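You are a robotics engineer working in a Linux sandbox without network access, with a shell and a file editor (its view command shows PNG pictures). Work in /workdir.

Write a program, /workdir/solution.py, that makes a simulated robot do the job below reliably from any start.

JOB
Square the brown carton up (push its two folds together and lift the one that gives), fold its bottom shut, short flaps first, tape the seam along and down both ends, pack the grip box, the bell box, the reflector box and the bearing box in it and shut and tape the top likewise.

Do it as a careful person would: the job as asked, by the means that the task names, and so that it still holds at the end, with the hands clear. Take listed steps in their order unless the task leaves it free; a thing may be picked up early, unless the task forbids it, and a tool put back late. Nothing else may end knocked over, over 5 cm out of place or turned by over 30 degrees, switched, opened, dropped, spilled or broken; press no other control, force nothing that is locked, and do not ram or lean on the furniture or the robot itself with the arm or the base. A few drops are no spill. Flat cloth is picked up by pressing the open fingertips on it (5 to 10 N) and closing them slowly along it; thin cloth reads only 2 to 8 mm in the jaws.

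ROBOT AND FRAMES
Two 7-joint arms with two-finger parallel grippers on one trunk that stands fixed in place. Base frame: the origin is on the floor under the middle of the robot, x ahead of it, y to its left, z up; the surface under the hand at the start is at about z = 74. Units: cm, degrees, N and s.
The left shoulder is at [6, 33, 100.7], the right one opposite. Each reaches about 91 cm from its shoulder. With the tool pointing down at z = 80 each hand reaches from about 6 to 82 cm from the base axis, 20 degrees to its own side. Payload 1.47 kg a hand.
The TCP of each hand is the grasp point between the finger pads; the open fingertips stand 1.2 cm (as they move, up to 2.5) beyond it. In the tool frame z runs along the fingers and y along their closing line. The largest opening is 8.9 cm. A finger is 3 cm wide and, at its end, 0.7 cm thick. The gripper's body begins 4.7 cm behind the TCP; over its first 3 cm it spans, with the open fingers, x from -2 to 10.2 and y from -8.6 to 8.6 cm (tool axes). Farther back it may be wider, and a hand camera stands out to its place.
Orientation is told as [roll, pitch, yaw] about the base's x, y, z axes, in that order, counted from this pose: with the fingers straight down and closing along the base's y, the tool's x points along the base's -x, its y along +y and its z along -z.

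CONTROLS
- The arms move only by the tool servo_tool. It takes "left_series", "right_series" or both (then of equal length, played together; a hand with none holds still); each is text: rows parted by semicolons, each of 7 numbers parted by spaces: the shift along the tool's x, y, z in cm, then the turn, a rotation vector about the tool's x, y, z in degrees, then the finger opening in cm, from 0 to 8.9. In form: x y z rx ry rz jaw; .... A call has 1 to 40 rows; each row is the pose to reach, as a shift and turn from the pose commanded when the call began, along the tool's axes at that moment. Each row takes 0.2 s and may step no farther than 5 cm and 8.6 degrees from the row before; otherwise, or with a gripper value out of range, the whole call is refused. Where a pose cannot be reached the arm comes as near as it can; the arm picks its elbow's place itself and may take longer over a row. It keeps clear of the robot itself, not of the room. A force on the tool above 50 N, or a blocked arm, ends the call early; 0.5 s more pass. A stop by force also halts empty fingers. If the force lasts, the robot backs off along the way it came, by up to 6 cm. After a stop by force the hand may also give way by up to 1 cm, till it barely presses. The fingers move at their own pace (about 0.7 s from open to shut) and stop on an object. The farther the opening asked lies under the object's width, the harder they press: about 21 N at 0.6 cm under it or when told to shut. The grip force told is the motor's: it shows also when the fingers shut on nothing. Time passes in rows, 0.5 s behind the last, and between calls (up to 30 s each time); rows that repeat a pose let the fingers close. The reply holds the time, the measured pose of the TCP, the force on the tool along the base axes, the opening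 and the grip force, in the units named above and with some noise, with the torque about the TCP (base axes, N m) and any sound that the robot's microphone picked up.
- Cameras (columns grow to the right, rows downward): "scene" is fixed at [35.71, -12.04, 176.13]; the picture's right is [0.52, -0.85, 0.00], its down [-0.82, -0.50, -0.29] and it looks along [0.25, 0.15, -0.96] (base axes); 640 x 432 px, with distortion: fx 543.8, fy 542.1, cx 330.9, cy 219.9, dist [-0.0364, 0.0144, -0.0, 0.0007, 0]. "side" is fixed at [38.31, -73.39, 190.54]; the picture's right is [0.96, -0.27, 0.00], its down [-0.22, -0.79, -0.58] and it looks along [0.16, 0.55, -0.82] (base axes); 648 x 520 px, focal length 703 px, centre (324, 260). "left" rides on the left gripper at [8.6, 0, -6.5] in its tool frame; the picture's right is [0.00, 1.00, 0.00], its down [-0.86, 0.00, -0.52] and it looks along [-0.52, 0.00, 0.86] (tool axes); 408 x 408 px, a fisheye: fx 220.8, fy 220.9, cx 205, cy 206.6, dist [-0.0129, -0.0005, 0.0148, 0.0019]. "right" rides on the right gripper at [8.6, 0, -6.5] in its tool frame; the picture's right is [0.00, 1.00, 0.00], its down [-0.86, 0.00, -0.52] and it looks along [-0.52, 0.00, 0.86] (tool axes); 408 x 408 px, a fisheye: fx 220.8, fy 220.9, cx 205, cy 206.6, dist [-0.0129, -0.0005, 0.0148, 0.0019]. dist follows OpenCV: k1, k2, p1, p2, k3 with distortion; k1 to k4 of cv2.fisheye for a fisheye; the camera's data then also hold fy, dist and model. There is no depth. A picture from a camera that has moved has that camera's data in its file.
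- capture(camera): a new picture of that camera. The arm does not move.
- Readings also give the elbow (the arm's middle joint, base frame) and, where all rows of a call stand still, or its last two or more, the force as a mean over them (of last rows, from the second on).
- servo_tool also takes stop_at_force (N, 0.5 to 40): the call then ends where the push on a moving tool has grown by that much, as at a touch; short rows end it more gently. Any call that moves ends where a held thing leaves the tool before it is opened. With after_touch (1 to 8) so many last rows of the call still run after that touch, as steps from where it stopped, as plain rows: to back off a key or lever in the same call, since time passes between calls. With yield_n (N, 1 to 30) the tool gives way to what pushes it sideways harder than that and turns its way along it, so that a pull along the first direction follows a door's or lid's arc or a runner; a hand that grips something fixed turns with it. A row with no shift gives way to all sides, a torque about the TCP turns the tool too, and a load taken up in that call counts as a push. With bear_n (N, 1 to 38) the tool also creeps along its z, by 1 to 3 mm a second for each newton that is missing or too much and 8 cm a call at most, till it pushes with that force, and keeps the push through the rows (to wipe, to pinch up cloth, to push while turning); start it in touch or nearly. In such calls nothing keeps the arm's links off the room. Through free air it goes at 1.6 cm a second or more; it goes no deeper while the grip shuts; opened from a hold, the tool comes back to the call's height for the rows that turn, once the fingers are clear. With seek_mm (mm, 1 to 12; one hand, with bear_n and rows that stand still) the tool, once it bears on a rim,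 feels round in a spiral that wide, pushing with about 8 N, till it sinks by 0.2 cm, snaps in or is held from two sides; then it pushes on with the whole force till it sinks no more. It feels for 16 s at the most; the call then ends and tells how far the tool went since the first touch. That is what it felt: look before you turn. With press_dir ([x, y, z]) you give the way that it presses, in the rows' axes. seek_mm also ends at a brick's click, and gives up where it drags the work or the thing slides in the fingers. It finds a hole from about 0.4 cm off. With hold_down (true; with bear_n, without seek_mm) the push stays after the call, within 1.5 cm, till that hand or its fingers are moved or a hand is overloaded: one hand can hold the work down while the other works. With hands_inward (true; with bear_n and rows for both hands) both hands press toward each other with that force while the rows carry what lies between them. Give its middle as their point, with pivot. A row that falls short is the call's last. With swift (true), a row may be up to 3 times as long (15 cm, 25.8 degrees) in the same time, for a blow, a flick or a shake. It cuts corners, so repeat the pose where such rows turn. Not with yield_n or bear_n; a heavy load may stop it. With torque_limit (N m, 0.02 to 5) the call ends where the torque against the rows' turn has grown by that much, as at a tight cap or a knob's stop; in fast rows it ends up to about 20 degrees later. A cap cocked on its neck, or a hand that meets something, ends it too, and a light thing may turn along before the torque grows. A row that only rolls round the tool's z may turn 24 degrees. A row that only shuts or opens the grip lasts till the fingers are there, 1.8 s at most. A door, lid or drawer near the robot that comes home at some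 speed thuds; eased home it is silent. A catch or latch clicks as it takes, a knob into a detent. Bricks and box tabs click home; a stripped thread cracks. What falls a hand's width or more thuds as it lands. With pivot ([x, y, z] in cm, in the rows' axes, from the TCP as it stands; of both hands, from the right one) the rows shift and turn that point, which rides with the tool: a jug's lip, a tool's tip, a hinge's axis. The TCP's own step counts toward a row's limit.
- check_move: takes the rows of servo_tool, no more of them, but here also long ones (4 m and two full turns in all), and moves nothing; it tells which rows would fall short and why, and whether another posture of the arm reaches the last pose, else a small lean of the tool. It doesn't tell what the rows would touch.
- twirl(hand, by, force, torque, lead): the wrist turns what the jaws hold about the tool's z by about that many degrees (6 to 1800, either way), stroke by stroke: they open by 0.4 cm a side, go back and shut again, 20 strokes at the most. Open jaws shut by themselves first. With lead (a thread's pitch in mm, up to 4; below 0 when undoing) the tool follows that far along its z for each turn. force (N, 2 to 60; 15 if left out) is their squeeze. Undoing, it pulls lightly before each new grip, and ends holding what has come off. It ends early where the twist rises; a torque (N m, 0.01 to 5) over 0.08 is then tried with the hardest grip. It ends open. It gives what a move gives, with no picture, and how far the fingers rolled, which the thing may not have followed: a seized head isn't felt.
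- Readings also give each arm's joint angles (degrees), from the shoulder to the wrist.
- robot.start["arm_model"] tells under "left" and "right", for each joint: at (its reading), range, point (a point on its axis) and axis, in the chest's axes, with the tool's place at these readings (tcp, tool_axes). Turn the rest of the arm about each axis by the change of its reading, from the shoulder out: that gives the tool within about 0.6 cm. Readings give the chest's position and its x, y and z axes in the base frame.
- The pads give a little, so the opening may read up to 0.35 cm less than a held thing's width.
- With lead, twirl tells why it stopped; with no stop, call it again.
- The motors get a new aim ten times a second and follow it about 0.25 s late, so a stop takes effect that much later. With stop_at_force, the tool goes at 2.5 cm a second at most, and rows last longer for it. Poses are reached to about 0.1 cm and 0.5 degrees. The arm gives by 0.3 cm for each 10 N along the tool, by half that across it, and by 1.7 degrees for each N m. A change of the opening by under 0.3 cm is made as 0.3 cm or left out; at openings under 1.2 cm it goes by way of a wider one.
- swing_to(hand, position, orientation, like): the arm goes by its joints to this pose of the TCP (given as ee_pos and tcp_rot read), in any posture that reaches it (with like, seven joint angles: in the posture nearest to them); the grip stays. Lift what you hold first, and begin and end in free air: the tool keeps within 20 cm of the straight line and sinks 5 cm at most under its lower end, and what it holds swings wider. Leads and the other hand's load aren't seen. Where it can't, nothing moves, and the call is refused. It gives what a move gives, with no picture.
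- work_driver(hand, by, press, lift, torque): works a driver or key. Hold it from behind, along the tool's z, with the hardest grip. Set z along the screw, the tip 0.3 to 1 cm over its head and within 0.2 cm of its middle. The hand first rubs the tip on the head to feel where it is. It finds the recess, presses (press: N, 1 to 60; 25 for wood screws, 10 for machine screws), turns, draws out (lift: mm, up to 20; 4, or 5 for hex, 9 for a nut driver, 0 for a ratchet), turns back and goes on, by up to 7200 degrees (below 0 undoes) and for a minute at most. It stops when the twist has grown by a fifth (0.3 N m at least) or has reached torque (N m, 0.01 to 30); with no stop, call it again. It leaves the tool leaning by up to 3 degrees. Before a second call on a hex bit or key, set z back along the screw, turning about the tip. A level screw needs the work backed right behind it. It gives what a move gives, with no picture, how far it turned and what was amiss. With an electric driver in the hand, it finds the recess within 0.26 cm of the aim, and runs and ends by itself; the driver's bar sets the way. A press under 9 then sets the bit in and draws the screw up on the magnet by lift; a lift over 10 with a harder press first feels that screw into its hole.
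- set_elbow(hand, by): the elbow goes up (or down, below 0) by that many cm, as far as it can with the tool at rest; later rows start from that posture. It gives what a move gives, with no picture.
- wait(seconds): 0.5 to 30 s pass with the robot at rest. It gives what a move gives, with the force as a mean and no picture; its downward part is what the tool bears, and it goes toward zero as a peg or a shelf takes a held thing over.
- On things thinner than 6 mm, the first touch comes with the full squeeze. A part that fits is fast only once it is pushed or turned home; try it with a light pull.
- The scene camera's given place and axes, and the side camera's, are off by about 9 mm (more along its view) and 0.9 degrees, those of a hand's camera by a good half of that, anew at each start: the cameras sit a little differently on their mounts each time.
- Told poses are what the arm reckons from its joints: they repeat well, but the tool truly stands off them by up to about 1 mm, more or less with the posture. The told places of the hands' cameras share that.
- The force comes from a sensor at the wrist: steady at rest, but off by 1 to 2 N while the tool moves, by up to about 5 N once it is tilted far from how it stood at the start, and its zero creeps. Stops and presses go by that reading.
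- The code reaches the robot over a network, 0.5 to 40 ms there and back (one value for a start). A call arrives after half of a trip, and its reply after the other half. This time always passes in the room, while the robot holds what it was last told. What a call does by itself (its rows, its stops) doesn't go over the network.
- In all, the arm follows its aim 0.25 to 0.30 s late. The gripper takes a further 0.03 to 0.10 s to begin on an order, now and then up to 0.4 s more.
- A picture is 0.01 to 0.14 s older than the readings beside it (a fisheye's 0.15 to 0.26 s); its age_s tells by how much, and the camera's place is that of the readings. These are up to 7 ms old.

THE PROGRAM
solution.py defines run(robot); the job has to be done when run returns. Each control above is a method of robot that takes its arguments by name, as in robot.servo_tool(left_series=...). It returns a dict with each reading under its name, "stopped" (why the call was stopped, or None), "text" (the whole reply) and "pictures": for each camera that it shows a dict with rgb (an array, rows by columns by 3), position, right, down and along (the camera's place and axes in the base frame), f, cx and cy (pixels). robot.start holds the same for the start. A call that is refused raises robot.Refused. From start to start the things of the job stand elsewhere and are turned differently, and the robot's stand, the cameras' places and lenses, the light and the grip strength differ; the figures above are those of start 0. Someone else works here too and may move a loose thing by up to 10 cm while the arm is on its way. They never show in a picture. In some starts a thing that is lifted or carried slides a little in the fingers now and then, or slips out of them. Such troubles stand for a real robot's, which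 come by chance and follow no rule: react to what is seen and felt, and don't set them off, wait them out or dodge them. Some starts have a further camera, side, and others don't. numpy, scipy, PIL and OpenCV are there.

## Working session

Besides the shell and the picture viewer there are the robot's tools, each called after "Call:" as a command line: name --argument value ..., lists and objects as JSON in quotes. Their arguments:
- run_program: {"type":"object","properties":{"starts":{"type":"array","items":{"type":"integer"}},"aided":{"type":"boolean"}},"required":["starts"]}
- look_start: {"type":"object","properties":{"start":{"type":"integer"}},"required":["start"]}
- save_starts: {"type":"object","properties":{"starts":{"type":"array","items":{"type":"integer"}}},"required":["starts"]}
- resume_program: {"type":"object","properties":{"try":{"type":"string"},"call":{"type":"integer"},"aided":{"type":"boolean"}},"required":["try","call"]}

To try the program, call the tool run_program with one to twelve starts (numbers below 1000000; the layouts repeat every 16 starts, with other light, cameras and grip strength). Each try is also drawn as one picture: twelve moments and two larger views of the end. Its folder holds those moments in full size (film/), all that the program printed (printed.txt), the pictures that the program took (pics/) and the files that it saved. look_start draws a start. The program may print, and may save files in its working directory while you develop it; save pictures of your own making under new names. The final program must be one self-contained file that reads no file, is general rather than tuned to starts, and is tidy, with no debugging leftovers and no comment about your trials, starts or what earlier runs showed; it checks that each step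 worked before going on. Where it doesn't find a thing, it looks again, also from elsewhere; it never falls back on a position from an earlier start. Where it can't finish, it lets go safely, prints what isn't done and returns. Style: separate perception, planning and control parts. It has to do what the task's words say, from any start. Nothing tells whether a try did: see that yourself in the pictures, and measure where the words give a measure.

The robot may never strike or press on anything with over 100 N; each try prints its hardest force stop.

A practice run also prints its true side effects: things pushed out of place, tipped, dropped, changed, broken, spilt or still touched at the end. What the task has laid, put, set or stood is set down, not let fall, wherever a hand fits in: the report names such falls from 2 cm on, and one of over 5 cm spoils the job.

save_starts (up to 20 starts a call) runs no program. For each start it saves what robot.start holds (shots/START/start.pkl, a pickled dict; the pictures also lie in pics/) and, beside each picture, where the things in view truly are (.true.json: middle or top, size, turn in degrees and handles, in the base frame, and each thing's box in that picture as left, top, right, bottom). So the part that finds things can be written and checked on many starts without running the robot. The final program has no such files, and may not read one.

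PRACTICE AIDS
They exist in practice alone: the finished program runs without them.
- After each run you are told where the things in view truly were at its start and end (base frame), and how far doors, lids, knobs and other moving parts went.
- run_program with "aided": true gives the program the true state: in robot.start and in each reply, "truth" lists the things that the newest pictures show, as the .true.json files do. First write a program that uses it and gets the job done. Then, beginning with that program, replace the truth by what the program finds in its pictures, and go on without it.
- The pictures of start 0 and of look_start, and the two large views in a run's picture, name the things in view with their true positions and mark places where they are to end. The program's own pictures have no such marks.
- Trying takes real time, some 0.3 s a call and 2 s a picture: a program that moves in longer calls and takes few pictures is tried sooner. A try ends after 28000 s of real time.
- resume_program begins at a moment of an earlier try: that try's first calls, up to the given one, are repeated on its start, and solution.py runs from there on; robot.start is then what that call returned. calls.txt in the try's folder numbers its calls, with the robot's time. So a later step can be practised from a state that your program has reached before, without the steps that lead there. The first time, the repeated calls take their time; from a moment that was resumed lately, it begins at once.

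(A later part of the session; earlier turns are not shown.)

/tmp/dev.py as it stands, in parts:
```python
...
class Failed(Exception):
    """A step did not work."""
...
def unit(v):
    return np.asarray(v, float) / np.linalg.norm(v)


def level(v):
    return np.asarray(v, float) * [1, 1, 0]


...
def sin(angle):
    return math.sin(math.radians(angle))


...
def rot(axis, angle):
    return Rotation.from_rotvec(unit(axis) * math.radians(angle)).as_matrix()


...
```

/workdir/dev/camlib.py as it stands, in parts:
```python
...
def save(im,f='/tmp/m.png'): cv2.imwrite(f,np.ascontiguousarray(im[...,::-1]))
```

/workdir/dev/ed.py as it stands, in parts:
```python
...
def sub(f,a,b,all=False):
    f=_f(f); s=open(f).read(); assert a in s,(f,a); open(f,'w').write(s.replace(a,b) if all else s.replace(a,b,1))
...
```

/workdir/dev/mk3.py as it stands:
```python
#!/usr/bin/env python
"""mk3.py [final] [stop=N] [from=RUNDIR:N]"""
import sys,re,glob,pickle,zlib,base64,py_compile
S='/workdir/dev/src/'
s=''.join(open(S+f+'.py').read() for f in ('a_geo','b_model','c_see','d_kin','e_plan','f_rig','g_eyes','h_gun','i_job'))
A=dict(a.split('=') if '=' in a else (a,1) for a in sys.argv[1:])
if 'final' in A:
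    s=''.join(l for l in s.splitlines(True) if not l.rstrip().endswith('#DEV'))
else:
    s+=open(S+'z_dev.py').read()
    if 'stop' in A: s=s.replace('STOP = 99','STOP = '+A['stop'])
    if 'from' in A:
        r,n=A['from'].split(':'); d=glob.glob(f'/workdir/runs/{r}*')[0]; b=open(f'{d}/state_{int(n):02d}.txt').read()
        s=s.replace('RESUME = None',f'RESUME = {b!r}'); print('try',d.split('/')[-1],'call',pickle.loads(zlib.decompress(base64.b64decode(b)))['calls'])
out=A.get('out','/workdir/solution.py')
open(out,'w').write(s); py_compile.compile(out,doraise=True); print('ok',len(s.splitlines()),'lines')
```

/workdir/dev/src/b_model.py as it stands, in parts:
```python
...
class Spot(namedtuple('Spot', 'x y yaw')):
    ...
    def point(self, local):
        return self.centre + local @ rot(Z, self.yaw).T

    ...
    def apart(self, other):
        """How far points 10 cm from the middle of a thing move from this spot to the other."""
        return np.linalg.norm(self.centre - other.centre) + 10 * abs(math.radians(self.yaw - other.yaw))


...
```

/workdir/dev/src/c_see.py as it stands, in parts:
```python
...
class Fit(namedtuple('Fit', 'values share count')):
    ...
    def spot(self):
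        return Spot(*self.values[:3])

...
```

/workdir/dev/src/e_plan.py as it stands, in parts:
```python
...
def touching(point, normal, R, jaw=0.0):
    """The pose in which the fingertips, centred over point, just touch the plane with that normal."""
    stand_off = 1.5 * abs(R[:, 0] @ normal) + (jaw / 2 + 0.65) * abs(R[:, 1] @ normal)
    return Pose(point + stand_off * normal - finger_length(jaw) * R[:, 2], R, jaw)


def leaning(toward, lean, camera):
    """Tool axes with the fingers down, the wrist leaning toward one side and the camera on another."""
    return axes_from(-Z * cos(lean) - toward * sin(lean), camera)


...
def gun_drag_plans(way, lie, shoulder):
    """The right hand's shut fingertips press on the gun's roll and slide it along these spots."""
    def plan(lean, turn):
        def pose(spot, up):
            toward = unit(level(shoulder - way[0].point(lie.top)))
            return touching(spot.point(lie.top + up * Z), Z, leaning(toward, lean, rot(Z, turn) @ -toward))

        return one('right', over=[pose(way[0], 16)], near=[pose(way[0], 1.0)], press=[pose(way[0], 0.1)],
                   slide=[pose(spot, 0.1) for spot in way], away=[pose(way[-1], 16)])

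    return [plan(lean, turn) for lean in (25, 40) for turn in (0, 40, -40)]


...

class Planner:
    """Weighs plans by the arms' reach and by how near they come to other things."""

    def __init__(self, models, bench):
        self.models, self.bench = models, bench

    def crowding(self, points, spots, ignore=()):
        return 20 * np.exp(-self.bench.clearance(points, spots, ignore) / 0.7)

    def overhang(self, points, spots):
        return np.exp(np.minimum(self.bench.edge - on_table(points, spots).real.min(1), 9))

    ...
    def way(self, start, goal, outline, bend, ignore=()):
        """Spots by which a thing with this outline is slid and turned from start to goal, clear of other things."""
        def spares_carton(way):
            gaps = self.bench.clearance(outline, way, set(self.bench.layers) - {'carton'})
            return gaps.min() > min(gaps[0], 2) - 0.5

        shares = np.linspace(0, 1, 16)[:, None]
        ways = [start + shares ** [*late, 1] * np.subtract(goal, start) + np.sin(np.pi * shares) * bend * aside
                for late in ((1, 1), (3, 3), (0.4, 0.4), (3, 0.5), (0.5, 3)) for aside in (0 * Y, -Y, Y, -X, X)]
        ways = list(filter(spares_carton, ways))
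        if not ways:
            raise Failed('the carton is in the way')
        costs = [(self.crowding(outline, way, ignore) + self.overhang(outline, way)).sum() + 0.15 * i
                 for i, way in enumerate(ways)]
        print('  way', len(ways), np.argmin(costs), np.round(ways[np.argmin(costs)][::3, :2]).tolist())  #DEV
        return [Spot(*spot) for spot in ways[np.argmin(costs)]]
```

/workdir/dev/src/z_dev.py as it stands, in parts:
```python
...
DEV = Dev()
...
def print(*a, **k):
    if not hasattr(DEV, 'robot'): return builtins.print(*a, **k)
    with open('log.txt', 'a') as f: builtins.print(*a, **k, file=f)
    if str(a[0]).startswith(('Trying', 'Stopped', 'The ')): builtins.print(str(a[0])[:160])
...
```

```bash
cd /workdir; cut -c1-260 runs/068_start94/log.txt | head -40; ls runs/068_start94/pics runs/068_start94/film; sed -n 236,262p runs/068_start94/calls.txt | cut -c1-100 | paste -sd' ' | fold -w 200; grep -n "def withdraw" -A22 dev/src/f_rig.py; grep -n "def park" -A14 dev/src/f_rig.py; grep -n "def enter" -A30 dev/src/f_rig.py
```

```text
=== 6 tape the bottom: call 196 clock 478.6 cpu 0
  carton
     [ 53.  -16.9 191.9  92.9  53.2  52.7] 0.94 221
     TRUE [52.7, -16.9, 90.1] 12.0 bbf=53 btf=2 bw=93 fbf=52 ftf=-1 lbf=89 ltf=0 lw=87 rbf=89
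  find tape gun [ 51.3 -54.7   0.1   0. ] 0.0 0 
  find tape gun [ 51.3 -54.7   0.1   0. ] 0.0 0 
  find tape gun [ 51.3 -54.7   0.1   0. ] 0.0 0 
  find tape gun [ 74.9 -15.5  81.1   1. ] 0.14 46 
  find tape gun [ 99.9  -4.7 123.2   0. ] 0.14 18 
  find tape gun [  92.3    5.5 -118.     1. ] 0.8 197 
  find tape gun [  92.6    5.7 -118.9    1. ] 0.8 109 TRUE [92.4, 5.3, 76.1] -119.0 tilt 176
  way 13 6 [[93.0, 6.0], [71.0, -30.0], [64.0, -42.0], [59.0, -49.0], [55.0, -52.0], [51.0, -51.0]]
  costs [132870.1 133612.  132179.  133612.2] chose None 100
  way 15 8 [[93.0, 6.0], [72.0, -21.0], [64.0, -29.0], [61.0, -35.0], [61.0, -40.0], [64.0, -44.0]]
  costs [19.1 28.9 19.3  2.2 20.7  3.2] chose 3 2.2
    press 12 [12.4] [0.]
    press 12 [9.8] [0.43]
    press 12 [6.7] [0.78]
    press 12 [5.8] [1.01]
    press 12 [3.6] [1.21]
    press 12 [3.1] [1.34]
    press 12 [1.2] [1.45]
    slid [ 0.4 -0.1 -0.1] [-0.8  0.5 21.2] [-0.12 -0.04  0.09]
  carton
     [ 53.  -16.9 191.9  92.9  53.2  52.7] 0.00 0
     TRUE [15.1, -31.2, 7.4] -50.0 bbf=77 btf=0 bw=93 fbf=52 ftf=2 lbf=89 ltf=0 lw=87 rbf=89 rtf=1 rw=87
  carton
     [ 53.  -16.9 191.9  92.9  53.2  52.7] 0.00 0
     TRUE [15.1, -31.2, 7.4] -50.0 bbf=77 btf=0 bw=93 fbf=52 ftf=2 lbf=89 ltf=0 lw=87 rbf=89 rtf=1 rw=87
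  carton
     [ 40.    8.6 181.   89.7  55.   36.6] 0.16 32
     TRUE [15.1, -31.2, 7.4] -50.0 bbf=77 btf=0 bw=93 fbf=52 ftf=2 lbf=89 ltf=0 lw=87 rbf=89 rtf=1 rw=87
Stopped: the carton is not found. Not done: tape the bottom, turn the carton over, spread the top flaps, pack the grip box, pack the bell box, pack the reflector box, pack the bearing box, fold the short top flaps, fold the long top flaps, tape the top.
runs/068_start94/film:
00_478s.png
01_505s.png
02_505s.png
03_533s.png
04_533s.png
05_562s.png
06_562s.png
07_593s.png
08_593s.png
09_624s.png
10_624s.png
11_629s.png

runs/068_start94/pics:
238_right.json
238_right.png
243_left.json
243_left.png
244_right.json
244_right.png
248_right.json
248_right.png
252_right.json
252_right.png
257_right.json
257_right.png
261_right.json
261_right.png
266_left.json
266_left.png
267_right.json
267_right.png
273_left.json
273_left.png
274_right.json
274_right.png
278_right.json
278_right.png
301_left.json
301_left.png
302_right.json
302_right.png
307_left.json
307_left.png
308_right.json
308_right.png
314_left.json
314_left.png
315_right.json
315_right.png
236 548.5 s swing_to 237 551.7 s servo_tool 238 558.5 s servo_tool 239 560.0 s servo_tool 240 561.6 s servo_tool 241 563.2 s servo_tool 242 564.6 s servo_tool 243 566.0 s servo_tool 244 567.4 s servo_
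tool 245 568.8 s servo_tool 246 577.4 s servo_tool 247 586.0 s servo_tool 248 588.6 s servo_tool 249 589.8 s servo_tool 250 592.8 s servo_tool 251 594.5 s servo_tool 252 596.7 s swing_to 253 603.6 s s
wing_to 254 605.8 s servo_tool 255 605.9 s capture 256 605.9 s capture 257 608.8 s servo_tool 258 610.9 s swing_to 259 613.0 s swing_to 260 615.8 s servo_tool 261 615.8 s capture 262 615.9 s capture
157:    def withdraw(self, hands=HANDS):
158-        """Draws empty hands back along their fingers and up, wherever they were left."""
159-        low = [hand for hand in hands if self.aim[hand].p[2] < TABLE + 27]
160-        for shift in (lambda aim: -2.5 * aim.R[:, 2], lambda aim: Z * max(0, TABLE + 28 - aim.p[2])):
161-            for hand in low:
162-                with contextlib.suppress(Failed):
163-                    self.move(1.5, touch=15, **{hand: shifted(self.aim[hand], shift(self.aim[hand]))})
164-        for hand in hands:
165-            with contextlib.suppress(Failed):
166-                self.park([hand])
127:    def park(self, hands=HANDS):
128-        goals = {hand: parked(hand, self.aim[hand]) for hand in hands}
129-        if any(span(self.aim[hand], goal, 2, 8) > 1 for hand, goal in goals.items()):
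130-            self.move(4.5, 8, **goals)
131-
132-    def turn_for(self, hand, path):
133-        """Turns a parked hand to the path's first orientation, in a posture that lasts through the path."""
134-        first = parked(hand, path[0])
135-        joints, _ = self.models[hand].posture(path, self.state[hand + '_joint angles'])
136-        if self.models[hand].debug[-1] > 2: print('    POSTURE', hand, self.models[hand].debug)  #DEV
137-        angles = Rotation.from_matrix(first.R @ TOOL_DOWN.T).as_euler('xyz', degrees=True)
138-        for _ in range(2):
139-            try:
140-                self._take(self.robot.swing_to(hand=hand, position=first.p.round(3).tolist(),
141-                                               orientation=angles.round(3).tolist(), like=joints.round(1).tolist()))
150:    def enter(self, paths, busy=()):
151-        """Brings the hands to the start of their paths by way of the parking places; busy hands stay."""
152-        self.park([hand for hand in HANDS if hand not in busy])
153-        for hand, path in paths.items():
154-            self.turn_for(hand, path)
155-        self.move(4.5, 8, rest=2, **{hand: path[0] for hand, path in paths.items()})
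156-
157-    def withdraw(self, hands=HANDS):
158-        """Draws empty hands back along their fingers and up, wherever they were left."""
159-        low = [hand for hand in hands if self.aim[hand].p[2] < TABLE + 27]
160-        for shift in (lambda aim: -2.5 * aim.R[:, 2], lambda aim: Z * max(0, TABLE + 28 - aim.p[2])):
161-            for hand in low:
162-                with contextlib.suppress(Failed):
163-                    self.move(1.5, touch=15, **{hand: shifted(self.aim[hand], shift(self.aim[hand]))})
164-        for hand in hands:
165-            with contextlib.suppress(Failed):
166-                self.park([hand])
```

```bash
cd /workdir/runs/068_start94; python -c "
from PIL import Image
ims=[Image.open(f'film/{n}.png').resize((480,324)) for n in ['03_533s','05_562s','07_593s','09_624s']]
W=Image.new('RGB',(960,648))
for i,m in enumerate(ims): W.paste(m,(480*(i%2),324*(i//2)))
W.save('/tmp/m.png')"
```

```text
(no output)
```

View /tmp/m.png

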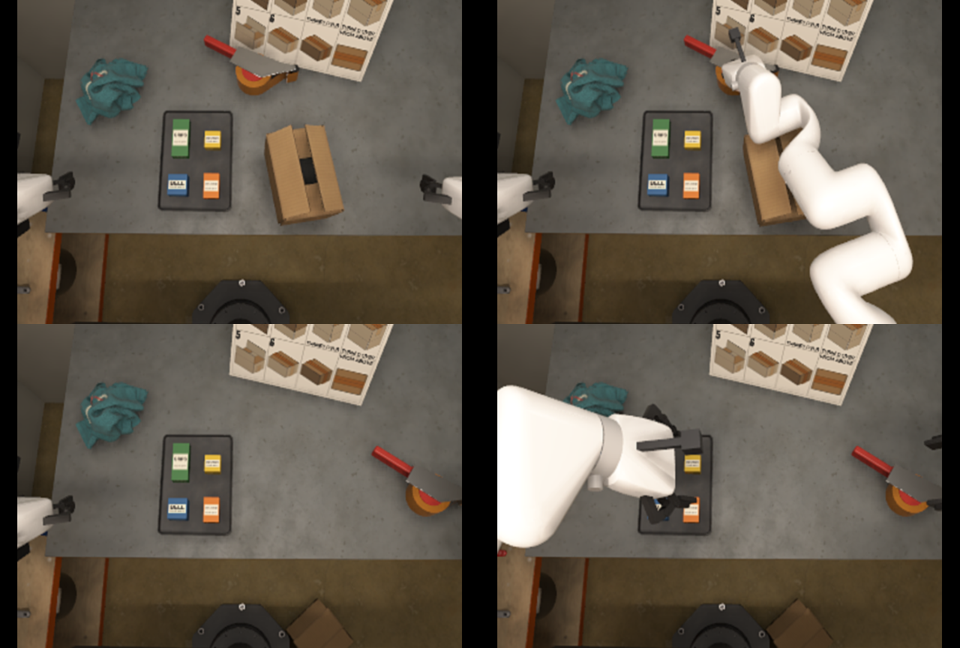

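```bash
cd /workdir; cat > /tmp/e1.py <<'EOF'
exec(open('/workdir/dev/ed.py').read())
sub('e_plan.py', '''        shares = np.linspace(0, 1, 16)[:, None]
        ways = [start + shares ** [*late, 1] * np.subtract(goal, start) + np.sin(np.pi * shares) * bend * aside
                for late in ((1, 1), (3, 3), (0.4, 0.4), (3, 0.5), (0.5, 3)) for aside in (0 * Y, -Y, Y, -X, X)]
        ways = list(filter(spares_carton, ways))
        if not ways:
            raise Failed('the carton is in the way')
        costs = [(self.crowding(outline, way, ignore) + self.overhang(outline, way)).sum() + 0.15 * i
                 for i, way in enumerate(ways)]
        print('  way', len(ways), np.argmin(costs), np.round(ways[np.argmin(costs)][::3, :2]).tolist())  #DEV
''', '''        ways = [curve(start, goal, late, bend * aside) for late in ((1, 1), (3, 3), (0.4, 0.4), (3, 0.5), (0.5, 3))
                for aside in (0 * Y, -Y, Y, -X, X)]
        ways = list(filter(spares_carton, ways))
        if not ways:
            raise Failed('the carton is in the way')
        costs = [(self.crowding(outline, way, ignore) + self.overhang(outline, way)).mean() + 0.01 * i
                 for i, way in enumerate(ways)]
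        print('  way', len(ways), np.argmin(costs), np.round(ways[np.argmin(costs)][::5, :2]).tolist())  #DEV
''')
sub('e_plan.py', '''class Planner:
''', '''def curve(start, goal, late, bulge):
    """Evenly spaced spots from start to goal; late tells how far the shifts in x and y lag behind the turn."""
    shares = np.linspace(0, 1, 60)[:, None]
    spots = start + shares ** [*late, 1] * np.subtract(goal, start) + np.sin(np.pi * shares) * bulge
    lengths = np.cumsum([0, *np.linalg.norm(np.diff(spots, axis=0) * [1, 1, math.radians(10)], axis=1)])
    marks = np.linspace(0, lengths[-1], 8 + int(lengths[-1] / 2))
    return np.column_stack([np.interp(marks, lengths, values) for values in spots.T])


class Planner:
''')
sub('e_plan.py', '''    """The right hand's shut fingertips press on the gun's roll and slide it along these spots."""
    def plan(lean, turn):
        def pose(spot, up):
            toward = unit(level(shoulder - way[0].point(lie.top)))
            return touching(spot.point(lie.top + up * Z), Z, leaning(toward, lean, rot(Z, turn) @ -toward))
''', '''    """Shut fingertips press on the gun's roll and slide it along these spots; the hand leans only to reach it."""
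    def plan(first_lean, turn):
        def pose(spot, up):
            toward = unit(level(shoulder - way[0].point(lie.top)))
            lean = np.interp(spot.apart(way[0]), (0, 14), (first_lean, 5))
            return touching(spot.point(lie.top + up * Z), Z, leaning(toward, lean, rot(Z, turn) @ -toward))
''')
EOF
python /tmp/e1.py; cd /workdir; python dev/mk3.py from=060_start94:6 stop=7
```

```text
try 060_start94 call 196
ok 2576 lines
```

Call:
resume_program --try "060_start94" --call 196 --aided true

```text
start 94: the program ran to its end; ended at 945 s after 247 calls; force stops 0; side effects: none; picture: runs/069_start94/film.png
truly, at the start (base frame, cm): grip box middle [65.0, 16.5, 75.9], turned -90.0 degrees; brown carton inside top [54.2, -13.0, 81.3], turned -90.0 degrees; bell box middle [52.0, 16.5, 76.4], turned -90.0 degrees; reflector box middle [52.0, 7.2, 75.7], turned -90.0 degrees; bearing box middle [64.5, 7.2, 75.9], turned -90.0 degrees; brown carton back bottom flap middle [50.1, -27.0, 75.1], turned to 0.0 degrees (shut 90.0, open 0.0); brown carton front bottom flap middle [50.1, -13.0, 74.2], turned to 0.0 degrees (shut 90.0, open 0.0); brown carton right bottom flap middle [50.5, -30.0, 74.4], turned to -0.0 degrees (shut 90.0, open 0.0); brown carton left bottom flap middle [50.5, -10.0, 74.8], turned to 0.0 degrees (shut 90.0, open 0.0); brown carton back wall middle [58.5, -27.0, 75.1], turned to 178.0 degrees (shut 90.0, open 0.0); brown carton right wall middle [58.5, -30.0, 74.4], turned to 2.0 degrees (shut 90.0, open 0.0); brown carton left wall middle [58.5, -10.0, 74.8], turned to 2.0 degrees (shut 90.0, open 0.0); black spares tray middle [59.5, 12.0, 74.7], turned -90.0 degrees; brown carton back top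 flap middle [66.8, -27.0, 75.1], turned to 0.0 degrees (shut 90.0, open 0.0); brown carton right top flap middle [66.5, -30.0, 74.4], turned to -0.0 degrees (shut 90.0, open 0.0); brown carton front top flap middle [66.8, -13.0, 74.2], turned to 0.0 degrees (shut 90.0, open 0.0)
truly, at the end (base frame, cm): brown carton middle [53.9, -23.8, 85.9], turned 13.0 degrees; grip box middle [65.0, 16.5, 75.9], turned -90.0 degrees; brown carton inside top [52.3, -16.8, 90.1], turned 13.0 degrees; bell box middle [52.0, 16.5, 76.4], turned -90.0 degrees; reflector box middle [52.0, 7.2, 75.7], turned -90.0 degrees; bearing box middle [64.5, 7.2, 75.9], turned -90.0 degrees; brown carton front bottom flap middle [53.1, -20.3, 90.7], turned to 90.3 degrees (shut 90.0, open 0.0); brown carton left bottom flap middle [46.1, -18.3, 90.3], turned to 90.0 degrees (shut 90.0, open 0.0); brown carton left wall middle [42.6, -19.0, 85.9], turned to 87.9 degrees (shut 90.0, open 0.0); brown carton back bottom flap middle [52.0, -13.1, 90.7], turned to 90.3 degrees (shut 90.0, open 0.0); brown carton right bottom flap middle [59.0, -15.1, 90.3], turned to 90.0 degrees (shut 90.0, open 0.0); brown carton front top flap middle [53.9, -23.7, 77.5], turned to 1.0 degrees (shut 90.0, open 0.0); brown carton left top flap middle [42.6, -19.0, 77.9], turned to 0.0 degrees (shut 90.0, open 0.0); brown carton right wall middle [62.5, -14.4, 85.9], turned to 87.9 degrees (shut 90.0, open 0.0); red tape gun middle [61.1, -52.8, 76.9], turned 1.0 degrees; brown carton back wall middle [51.2, -9.7, 85.9], turned to 92.1 degrees (shut 90.0, open 0.0)
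truly, parts that move: brown carton back bottom flap turns from 90 (shut) to 0 (open) degrees: 0 at the start, 0 to 90.3 on the way, 90.3 at the end; brown carton front bottom flap turns from 90 (shut) to 0 (open) degrees: 0 at the start, 0 to 90.3 on the way, 90.3 at the end; brown carton right bottom flap turns from 90 (shut) to 0 (open) degrees: -0 at the start, -0 to 90 on the way, 90 at the end; brown carton left bottom flap turns from 90 (shut) to 0 (open) degrees: 0 at the start, 0 to 90 on the way, 90 at the end; brown carton back wall turns from 90 (shut) to 0 (open) degrees: 178 at the start, 92.1 to 178 on the way, 92.1 at the end; brown carton right wall turns from 90 (shut) to 0 (open) degrees: 2 at the start, 2 to 87.9 on the way, 87.9 at the end; brown carton left wall turns from 90 (shut) to 0 (open) degrees: 2 at the start, 2 to 87.9 on the way, 87.9 at the end; brown carton back top flap turns from 90 (shut) to 0 (open) degrees: 0 at the start, -1.2 to 3.7 on the way, 0.8 at the end
The carton is packed and taped.
```

```bash
cd /workdir; grep -v "roll\|slip\|press 1" runs/069_start94/log.txt | cut -c1-220 | head -60
```

```text
=== 6 tape the bottom: call 196 clock 478.6 cpu 0
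  carton
     [ 53.  -16.9 191.9  92.9  53.   52.4] 0.94 221
     TRUE [52.7, -16.9, 90.1] 12.0 bbf=53 btf=2 bw=93 fbf=52 ftf=-1 lbf=89 ltf=0 lw=87 rbf=89
  find tape gun [ 51.3 -54.7   0.1   0. ] 0.0 0 
  find tape gun [ 51.3 -54.7   0.1   0. ] 0.0 0 
  find tape gun [ 51.3 -54.7   0.1   0. ] 0.0 0 
  find tape gun [ 74.9 -15.6  80.9   1. ] 0.13 45 
  find tape gun [ 99.9  -4.6 123.4   0. ] 0.11 16 
  find tape gun [  92.3    5.5 -117.7    1. ] 0.81 199 
  find tape gun [  92.6    5.7 -118.9    1. ] 0.79 108 TRUE [92.4, 5.3, 76.1] -119.0 tilt 176
  way 12 5 [[93.0, 6.0], [88.0, -1.0], [83.0, -8.0], [79.0, -16.0], [74.0, -23.0], [71.0, -30.0], [67.0, -38.0], [63.0, -44.0], [58.0, -50.0], [52.0, -52.0]]
  costs [133611.9 133612.  133612.1 133612.2] chose None 100
  way 14 0 [[93.0, 6.0], [89.0, -1.0], [85.0, -9.0], [81.0, -16.0], [76.0, -23.0], [72.0, -30.0], [68.0, -37.0], [64.0, -44.0]]
  costs [19.5 19.4 20.2  3.4  5.   5.1] chose 3 3.4
    slid [0.3 0.  0. ] [ 2.7  2.3 15.7] [-0.26 -0.14  0.09]
  carton
     [ 52.7 -16.8 191.9  92.7  52.6  52.8] 0.98 237
     TRUE [52.4, -16.8, 90.1] 12.0 bbf=53 btf=1 bw=93 fbf=52 ftf=0 lbf=89 ltf=0 lw=87 rbf=89 rtf=1 rw=87
  find tape gun [  64.8  -45.5 -123.7    1. ] 0.88 78 TRUE [65.0, -45.3, 76.1] -124.0 tilt 176
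  find tape gun [  64.9  -45.5 -124.1    1. ] 0.94 92 TRUE [65.0, -45.3, 76.1] -124.0 tilt 176
  way 25 2 [[65.0, -45.0], [62.0, -41.0], [58.0, -39.0], [55.0, -43.0], [53.0, -48.0]]
  costs [0.  0.1 0.2 0.3] chose 1 0.1
    pinch 2.2
  carton
     [ 52.7 -16.7 191.9  92.7  52.5  52.7] 0.97 229
     TRUE [52.4, -16.8, 90.1] 12.0 bbf=53 btf=1 bw=93 fbf=52 ftf=0 lbf=89 ltf=0 lw=87 rbf=89 rtf=1 rw=87
  find tape gun [ 50.9 -51.   -0.5   1. ] 0.84 127 TRUE [51.1, -51.0, 76.1] 0.0 tilt 176
  find tape gun [ 51.  -51.   -0.5   1. ] 0.87 139 TRUE [51.1, -51.0, 76.1] 0.0 tilt 176
  costs [0.4 0.5 0.6 0.7] chose 0 1.0
    pinch 2.2
  carton
     [ 52.7 -16.7 191.9  92.6  52.5  52.5] 0.97 229
     TRUE [52.4, -16.8, 90.1] 12.0 bbf=53 btf=1 bw=93 fbf=52 ftf=0 lbf=89 ltf=0 lw=87 rbf=89 rtf=1 rw=87
  find tape gun [ 51.8 -54.7   0.6   0. ] 0.97 153 TRUE [51.7, -54.6, 76.9] 0.0 tilt 0
  find tape gun [ 51.8 -54.7   0.6   0. ] 0.88 139 TRUE [51.7, -54.6, 76.9] 0.0 tilt 0
  costs [60.9 17.7  3.8] chose 2 3.8
  costs [ 0.1  0.1 13.9  0.3  0.4  0.5] chose 0 0.1
  costs [0.  0.1 0.2] chose 0 0.0
  costs [0.  0.1 0.2 0.6] chose 0 0.0
  confirm [-0.1  0.   0.1] 0.93 110
  confirm [ 0.   0.2 -0.1] 0.89 79
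    stop: stopped in row 4 (left hand): the held thing left the tool; the commanded pose is now the measured one
    stop: stopped in row 5 (left hand): the held thing left the tool; the commanded pose is now the measured one
    stop: stopped in row 12 (right hand): the held thing left the tool; the commanded pose is now the measured one
  carton
     [ 52.5 -16.7 193.1  92.4  93.1  85.4] 0.90 229
     [ 52.4 -16.7 193.1  92.7  81.1  84.2] 0.92 229
     TRUE [52.3, -16.8, 90.1] 13.0 bbf=90 btf=1 bw=92 fbf=90 ftf=1 lbf=90 ltf=0 lw=88 rbf=90 rtf=1 rw=88
  find tape gun [ 61.5 -44.7 173.    2. ] 0.6 59 TRUE [61.3, -44.3, 76.9] -20.0 tilt 0
  cover 1.0
  find tape gun [ 61.3 -44.3 340.3   0. ] 0.96 117 TRUE [61.3, -44.3, 76.9] -20.0 tilt 0
  way 25 0 [[61.0, -44.0], [58.0, -48.0], [55.0, -52.0]]
  costs [0.  0.1 0.2 0.3] chose 1 0.1
    pinch 2.2
  carton
     [ 52.5 -16.7 193.1  92.6  82.   85. ] 0.92 227
     TRUE [52.3, -16.8, 90.1] 13.0 bbf=90 btf=1 bw=92 fbf=90 ftf=1 lbf=90 ltf=0 lw=88 rbf=90 rtf=1 rw=88
  find tape gun [ 51.8 -54.6   1.    0. ] 0.92 150 TRUE [51.8, -54.6, 76.9] 1.0 tilt 0
  cover 1.0
```

View /workdir/runs/069_start94/film.png

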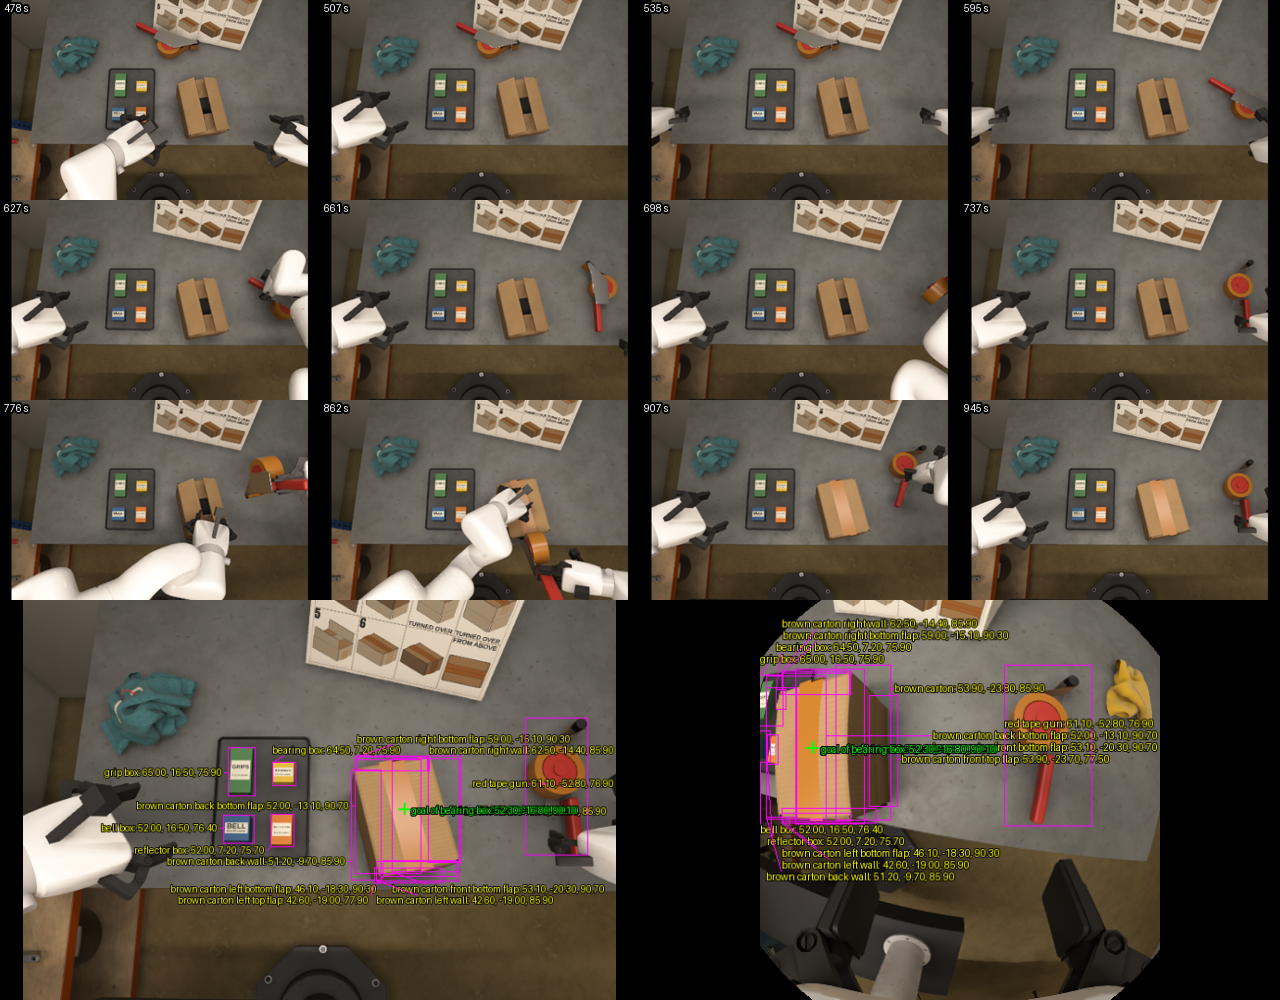

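```bash
cd /workdir; cat dev/src/g_eyes.py; grep -n "def fit_gun" -B2 -A22 dev/src/c_see.py; grep -n "^class Fit" -A16 dev/src/c_see.py; ls runs/069_start94/pics | grep png | tail -12
```

```text
# ======================================================================================
# Control: looking
# ======================================================================================

class Eyes:
    """Takes pictures with the hands' cameras, from one place after another till a thing is found."""

    def __init__(self, arms):
        self.arms = arms
        self.mounts, self.casts = {hand: np.zeros(6) for hand in HANDS}, {}

    def picture(self, hand):
        data = self.arms.robot.capture(camera=hand)['pictures'][hand]
        DEV.shot(hand, data, self)  #DEV
        picture = Picture(data, self.mounts[hand], self.casts.get(hand))
        self.casts[hand] = picture.cast
        return picture

    def look(self, **poses):
        self.arms.enter({hand: [self.arms.models[hand].within_reach(pose)] for hand, pose in poses.items()})
        return [self.picture(hand) for hand in poses]

    def look_round(self, target, hands, first=()):
        """Pictures of a place, each time from elsewhere."""
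        for angle, out, up in (*first, (125, 20, 28), (150, 24, 38), (95, 18, 42)):
            yield self.look(**{hand: view_pose(target + out * heading(angle * SIDE[hand]) + up * Z, target, Z)
                               for hand in hands})

    def overviews(self):
        """Pictures of the whole table, each time from elsewhere."""
        for ahead, up, aside in ((52, 46, 0), (45, 52, 10), (50, 50, -10)):
            yield self.look(**{hand: view_pose(vec(ahead, y + aside, TABLE + up), vec(58, y + aside, TABLE), X)
                               for hand, y in (('left', 10), ('right', -36))})

    def calibrate(self, carton, pictures):
        """Finds how the cameras sit on the hands, from pictures of the flat carton with the wrists turned."""
        target = carton.spot.point(TABLE * Z)
        for hand, model in self.arms.models.items():
            toward = unit(level(target - model.shoulder))
            back = np.clip(np.linalg.norm(level(target - model.shoulder)) - 56, 0, 30)
            poses = [view_pose(target - toward * (back + more) + aside * np.cross(Z, toward) + up * Z, target,
                               rot(Z, turn) @ toward)
                     for turn, more, aside, up in ((-65, 6, 8, 30), (0, 0, 0, 26), (65, 10, -8, 38))]
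            self.arms.enter({hand: [model.within_reach(pose) for pose in poses]})
            for pose in poses:
                self.arms.move(4.5, 8, rest=2, **{hand: model.within_reach(pose)})
                pictures = pictures + [self.picture(hand)]
        fit = fit_outline(pictures, carton.shape, CARTON_TINT, carton[:3], [3, 3, 10], list(self.mounts.values()))
        print('  calibrated', fit, self.mounts)  #DEV
        if not fit.is_sure(0.8):
            for mount in self.mounts.values():
                mount[:] = 0
            raise Failed('the pictures of the carton do not agree')
        return carton.at(fit.spot), pictures

    def find_carton(self, guesses):
        """The carton as it is now, starting from the guess that suits best, and the pictures that show it."""
        target = guesses[0].spot.point(Z * guesses[0].blocks()[0].centre[2])
        for n, pictures in enumerate(self.look_round(target, HANDS)):
            fits = [fit_carton(pictures, guess, 12 + 6 * n, 36 + 27 * n) for guess in guesses]
            fit = best_fit(fits)
            guess = next(guess for guess, other in zip(guesses, fits) if other is fit)
            print('  carton', *[f'{np.round(f.values, 1)} {f.share:.2f} {f.count}' for f in fits], sep='\n     ')  #DEV
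            DEV.carton(guess, fit, pictures)  #DEV
            if fit.is_sure(0.7 - 0.075 * n):
                return Carton(*fit.values, *guess[6:]).facing(np.mean([each.yaw for each in guesses])), pictures
        raise Failed('the carton is not found')

    def find(self, name, hand, near, fit_in):
        """The fit of a small thing; fit_in(pictures, reach) looks for it."""
        pictures, close_views = [], self.look_round(near.point(Z * (TABLE + 2)), [hand], [(170, 6, 30)])
        for n, more in enumerate(itertools.chain(close_views, self.overviews())):
            pictures = pictures[-1:] + more
            fit = fit_in(pictures, 12 + 10 * n)
            print('  find', name, np.round(fit.values, 1), round(fit.share, 2), fit.count, DEV.true(name))  #DEV
            if fit.is_sure(0.6):
                return fit
        raise Failed(f'the {name} is not found')

    def look_inside(self, carton, boxes):
        """Those of the boxes that lie in the open carton, as blocks in its frame."""
        inside = {}
        for aside in (0, 3, -3):
            pictures = self.look(left=carton.spot.pose(shifted(inside_view(), aside * X)))
            fit = fit_carton(pictures, carton)
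            spot = fit.spot.facing(carton.yaw) if fit.is_sure(0.7) else carton.spot
            for box in [box for box in boxes if box.name not in inside]:
                fit = fit_box(pictures, box, spot._replace(yaw=spot.yaw + 90), CARTON_FLOOR, 9)
                x, y, _ = (fit.spot.centre - spot.centre) @ rot(Z, spot.yaw)
                print('  inside', box.name, np.round([x, y, wrap(fit.spot.yaw - spot.yaw - 90, 180)], 1), fit.values[3:], round(fit.share, 2), fit.count, DEV.local(box.name))  #DEV
                if fit.is_sure(0.5) and abs(x) < LONG / 2 and abs(y) < SHORT / 2:
                    inside[box.name], = box_blocks(x, y, fit.spot.yaw - spot.yaw, *fit.values[3:], floor=CARTON_FLOOR)
            if len(inside) == len(boxes):
                break
        return inside

    def confirm(self, hands, spot, fit_in, period=180, leeway=1.5):
        """Makes sure, from where the hands now are, that a thing has not been moved; gives its spot as seen."""
        fit = fit_in([self.picture(hand) for hand in hands])
        print('  confirm', np.round(np.subtract(fit.spot.facing(spot.yaw, period), spot), 1), round(fit.share, 2), fit.count)  #DEV
        seen = fit.spot.facing(spot.yaw, period) if fit.is_sure(0.6) else spot
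        if spot.apart(seen) > leeway:
            raise Failed('it has been moved')
        return seen
258-
259-
260:def fit_gun(pictures, near, reach=12, turn=48, lies=LIES[:1]):
261-    """Fits the gun in one of these lies, whose number ends the values; a fit to a small part of it counts for less."""
262-    fits = []
263-    for n, lie in enumerate(lies):
264-        fit = find_shape(pictures, lie.blocks, GUN_TINT, near, reach, turn, spacing=0.5)
265-        fits.append(Fit(np.r_[fit.values, n], fit.share * min(1, fit.count / 80), fit.count))
266-        if fits[-1].is_sure(0.8):
267-            break
268-    return best_fit(fits)
269-
270-
271-def fit_box(pictures, box, near, floor=TRAY_FLOOR, reach=12):
272-    """Fits a box on whichever face it lies; the values end with its length, width and height."""
273-    def shape(*values):
274-        return box_blocks(*values, floor=floor)
275-
276-    fits = []
277-    for size in box.attitudes():
278-        fit = find_shape(pictures, shape, box.tint, near, reach, 90, size, [0.001] * 3, 0.5)
279-        fits.append(fit._replace(values=np.r_[fit.values[:3], size]))
280-        if fit.is_sure(0.7):
281-            break
282-    return best_fit(fits)
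150:class Fit(namedtuple('Fit', 'values share count')):
151-    """The values fitted, the share of the outline that then lies on an edge, and how many marks that is."""
152-
153-    @property
154-    def spot(self):
155-        return Spot(*self.values[:3])
156-
157-    def is_sure(self, share):
158-        return self.share > share and self.count > 15
159-
160-
161-def fit_outline(pictures, shape, tint, start, doubt, mounts=(), spacing=1.0):
162-    """Fits shape(*values) to the tint's edges in the pictures; doubt says how sure each start value is.
163-
164-    The cameras' mounts that are named are corrected along with it.
165-    """
166-    size = len(start)
442_right.png
444_right.png
446_right.png
448_right.png
457_right.png
466_left.png
467_right.png
471_right.png
475_right.png
489_left.png
490_right.png
494_right.png
```

```bash
cd /workdir/runs/069_start94; python -c "
from PIL import Image
ims=[Image.open(f'pics/{n}_right.png') for n in [457,471,475]]
W=Image.new('RGB',(408*3,408))
for i,m in enumerate(ims): W.paste(m,(408*i,0))
W.save('/tmp/m.png')"; cat /workdir/dev/pj.py; sed -n 205,258p /workdir/dev/src/c_see.py
```

```text
import importlib.util, numpy as np, json, cv2, glob
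np.set_printoptions(precision=2,suppress=True,linewidth=170)
def mod(p):
    sp=importlib.util.spec_from_file_location('m',p); m=importlib.util.module_from_spec(sp); sp.loader.exec_module(m); return m
def data(f):
    d=json.load(open(f[:-4]+'.json')); d['rgb']=cv2.imread(f)[...,::-1]; return d
def files(run):
    return [f for f in sorted(glob.glob(f'/workdir/runs/{run}/pics/*.png'),key=lambda f:int(f.split('/')[-1].split('_')[0])) if ('left' in f or 'right' in f) and '/000_' not in f]
def pics(m,fs,mounts,casts):
    out=[]
    for f in fs:
        h='left' if 'left' in f else 'right'; P=m.Picture(data(f),mounts[h],casts.get(h)); casts[h]=P.cast; out.append(P)
    return out
    points = block_points(blocks, index, local * 0.85)
    points = points[np.random.default_rng(0).permutation(len(points))[:150]]
    low, high = points.min(0) - 3, points.max(0) + 3
    rim = [vec(x, y, high[2] - 3) for x in np.linspace(low[0], high[0], 5) for y in np.linspace(low[1], high[1], 5)
           if x in (low[0], high[0]) or y in (low[1], high[1])]
    weights = np.r_[np.full(len(points), 1 / len(points)), np.full(len(rim), -0.5 / len(rim))]
    points = np.vstack([points, rim])
    points[:, 2] = points[:, 2].round()
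    half, margin = round(reach / cell), math.ceil(np.hypot(*points.T[:2]).max() / cell) + 1
    line = np.arange(-half - margin, half + margin + 1) * cell
    ground = np.stack(np.meshgrid(around[0] + line, around[1] + line, [0.0], indexing='ij'), -1)[:, :, 0]
    masks, layers = [picture.mask(tint) for picture in pictures], {}
    for z in set(points[:, 2].astype(int)):
        votes = []
        for picture, mask in zip(pictures, masks):
            pixels = picture.project(ground + z * Z)
            votes.append(np.where(picture.clear(pixels), sample(mask, pixels), 2))
        layers[z] = np.where(np.min(votes, 0) > 1, 0.2, np.min(votes, 0))
    scores = np.zeros((len(yaws), 2 * half + 1, 2 * half + 1))
    for score, yaw in zip(scores, yaws):
        for (x, y, z), weight in zip(points @ rot(Z, yaw).T, weights):
            i, j = margin + round(x / cell), margin + round(y / cell)
            score += weight * layers[round(z)][i:i + 2 * half + 1, j:j + 2 * half + 1]
    places, apart = [], round(3 / cell)
    while len(places) < 4 and scores.max() > 0.25:
        k, i, j = np.unravel_index(scores.argmax(), scores.shape)
        places.append((around[0] + (i - half) * cell, around[1] + (j - half) * cell, yaws[k]))
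        scores[:, max(i - apart, 0):i + apart + 1, max(j - apart, 0):j + apart + 1] = 0
    return places


def best_fit(fits):
    return max(fits, key=lambda fit: fit.count * fit.share ** 2)


def find_shape(pictures, shape, tint, near, reach, turn, extra=(), doubt=(), spacing=1.0):
    """The best fit of shape(x, y, yaw, *extra) within a reach and a turn of the spot near."""
    def fit_from(place):
        return fit_outline(pictures, shape, tint, [*place, *extra], [3, 3, 15, *doubt], spacing=spacing)

    fits = [fit_from(near)]
    if not fits[0].is_sure(0.8):
        yaws = near.yaw + np.arange(-turn, turn + 1, 6)
        for place in likely_places(pictures, shape(0, 0, 0, *extra), tint, near, reach, yaws):
            fits.append(fit_from(place))
            if fits[-1].is_sure(0.8):
                break
    return best_fit(fits)


def fit_carton(pictures, guess, reach=12, turn=36):
    flaps = 12 if guess.attitude is STANDING else 0.01
    return find_shape(pictures, guess.shape, CARTON_TINT, guess.spot, reach, turn, guess[3:6], (12, flaps, flaps))
```

View /tmp/m.png

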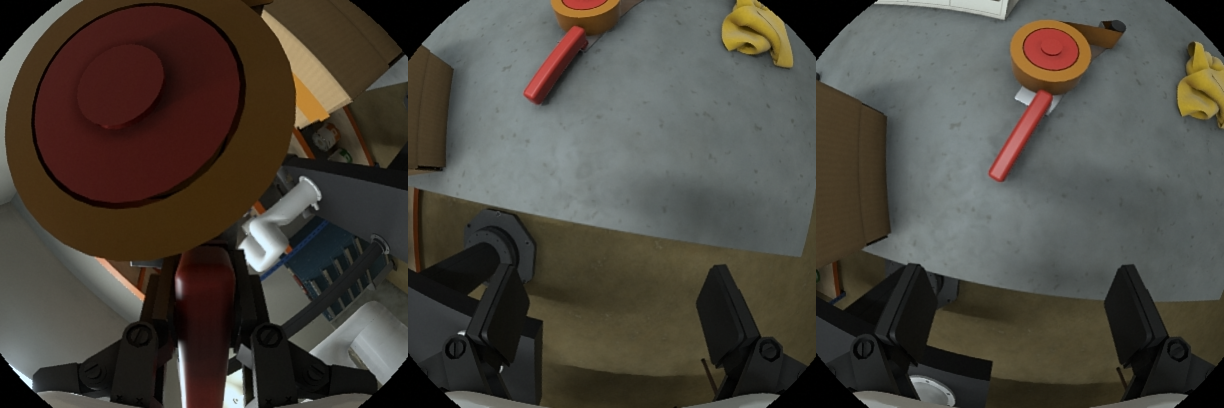

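```bash
cd /workdir; python dev/mk3.py final; awk 'length>120' solution.py | wc -l; grep -c DEV solution.py; cp solution.py dev/final_C.py; rm -rf dev/src_ctx14a; cp -r dev/src dev/src_ctx14a; python -c "import solution"
```

```text
ok 2415 lines
0
0
```

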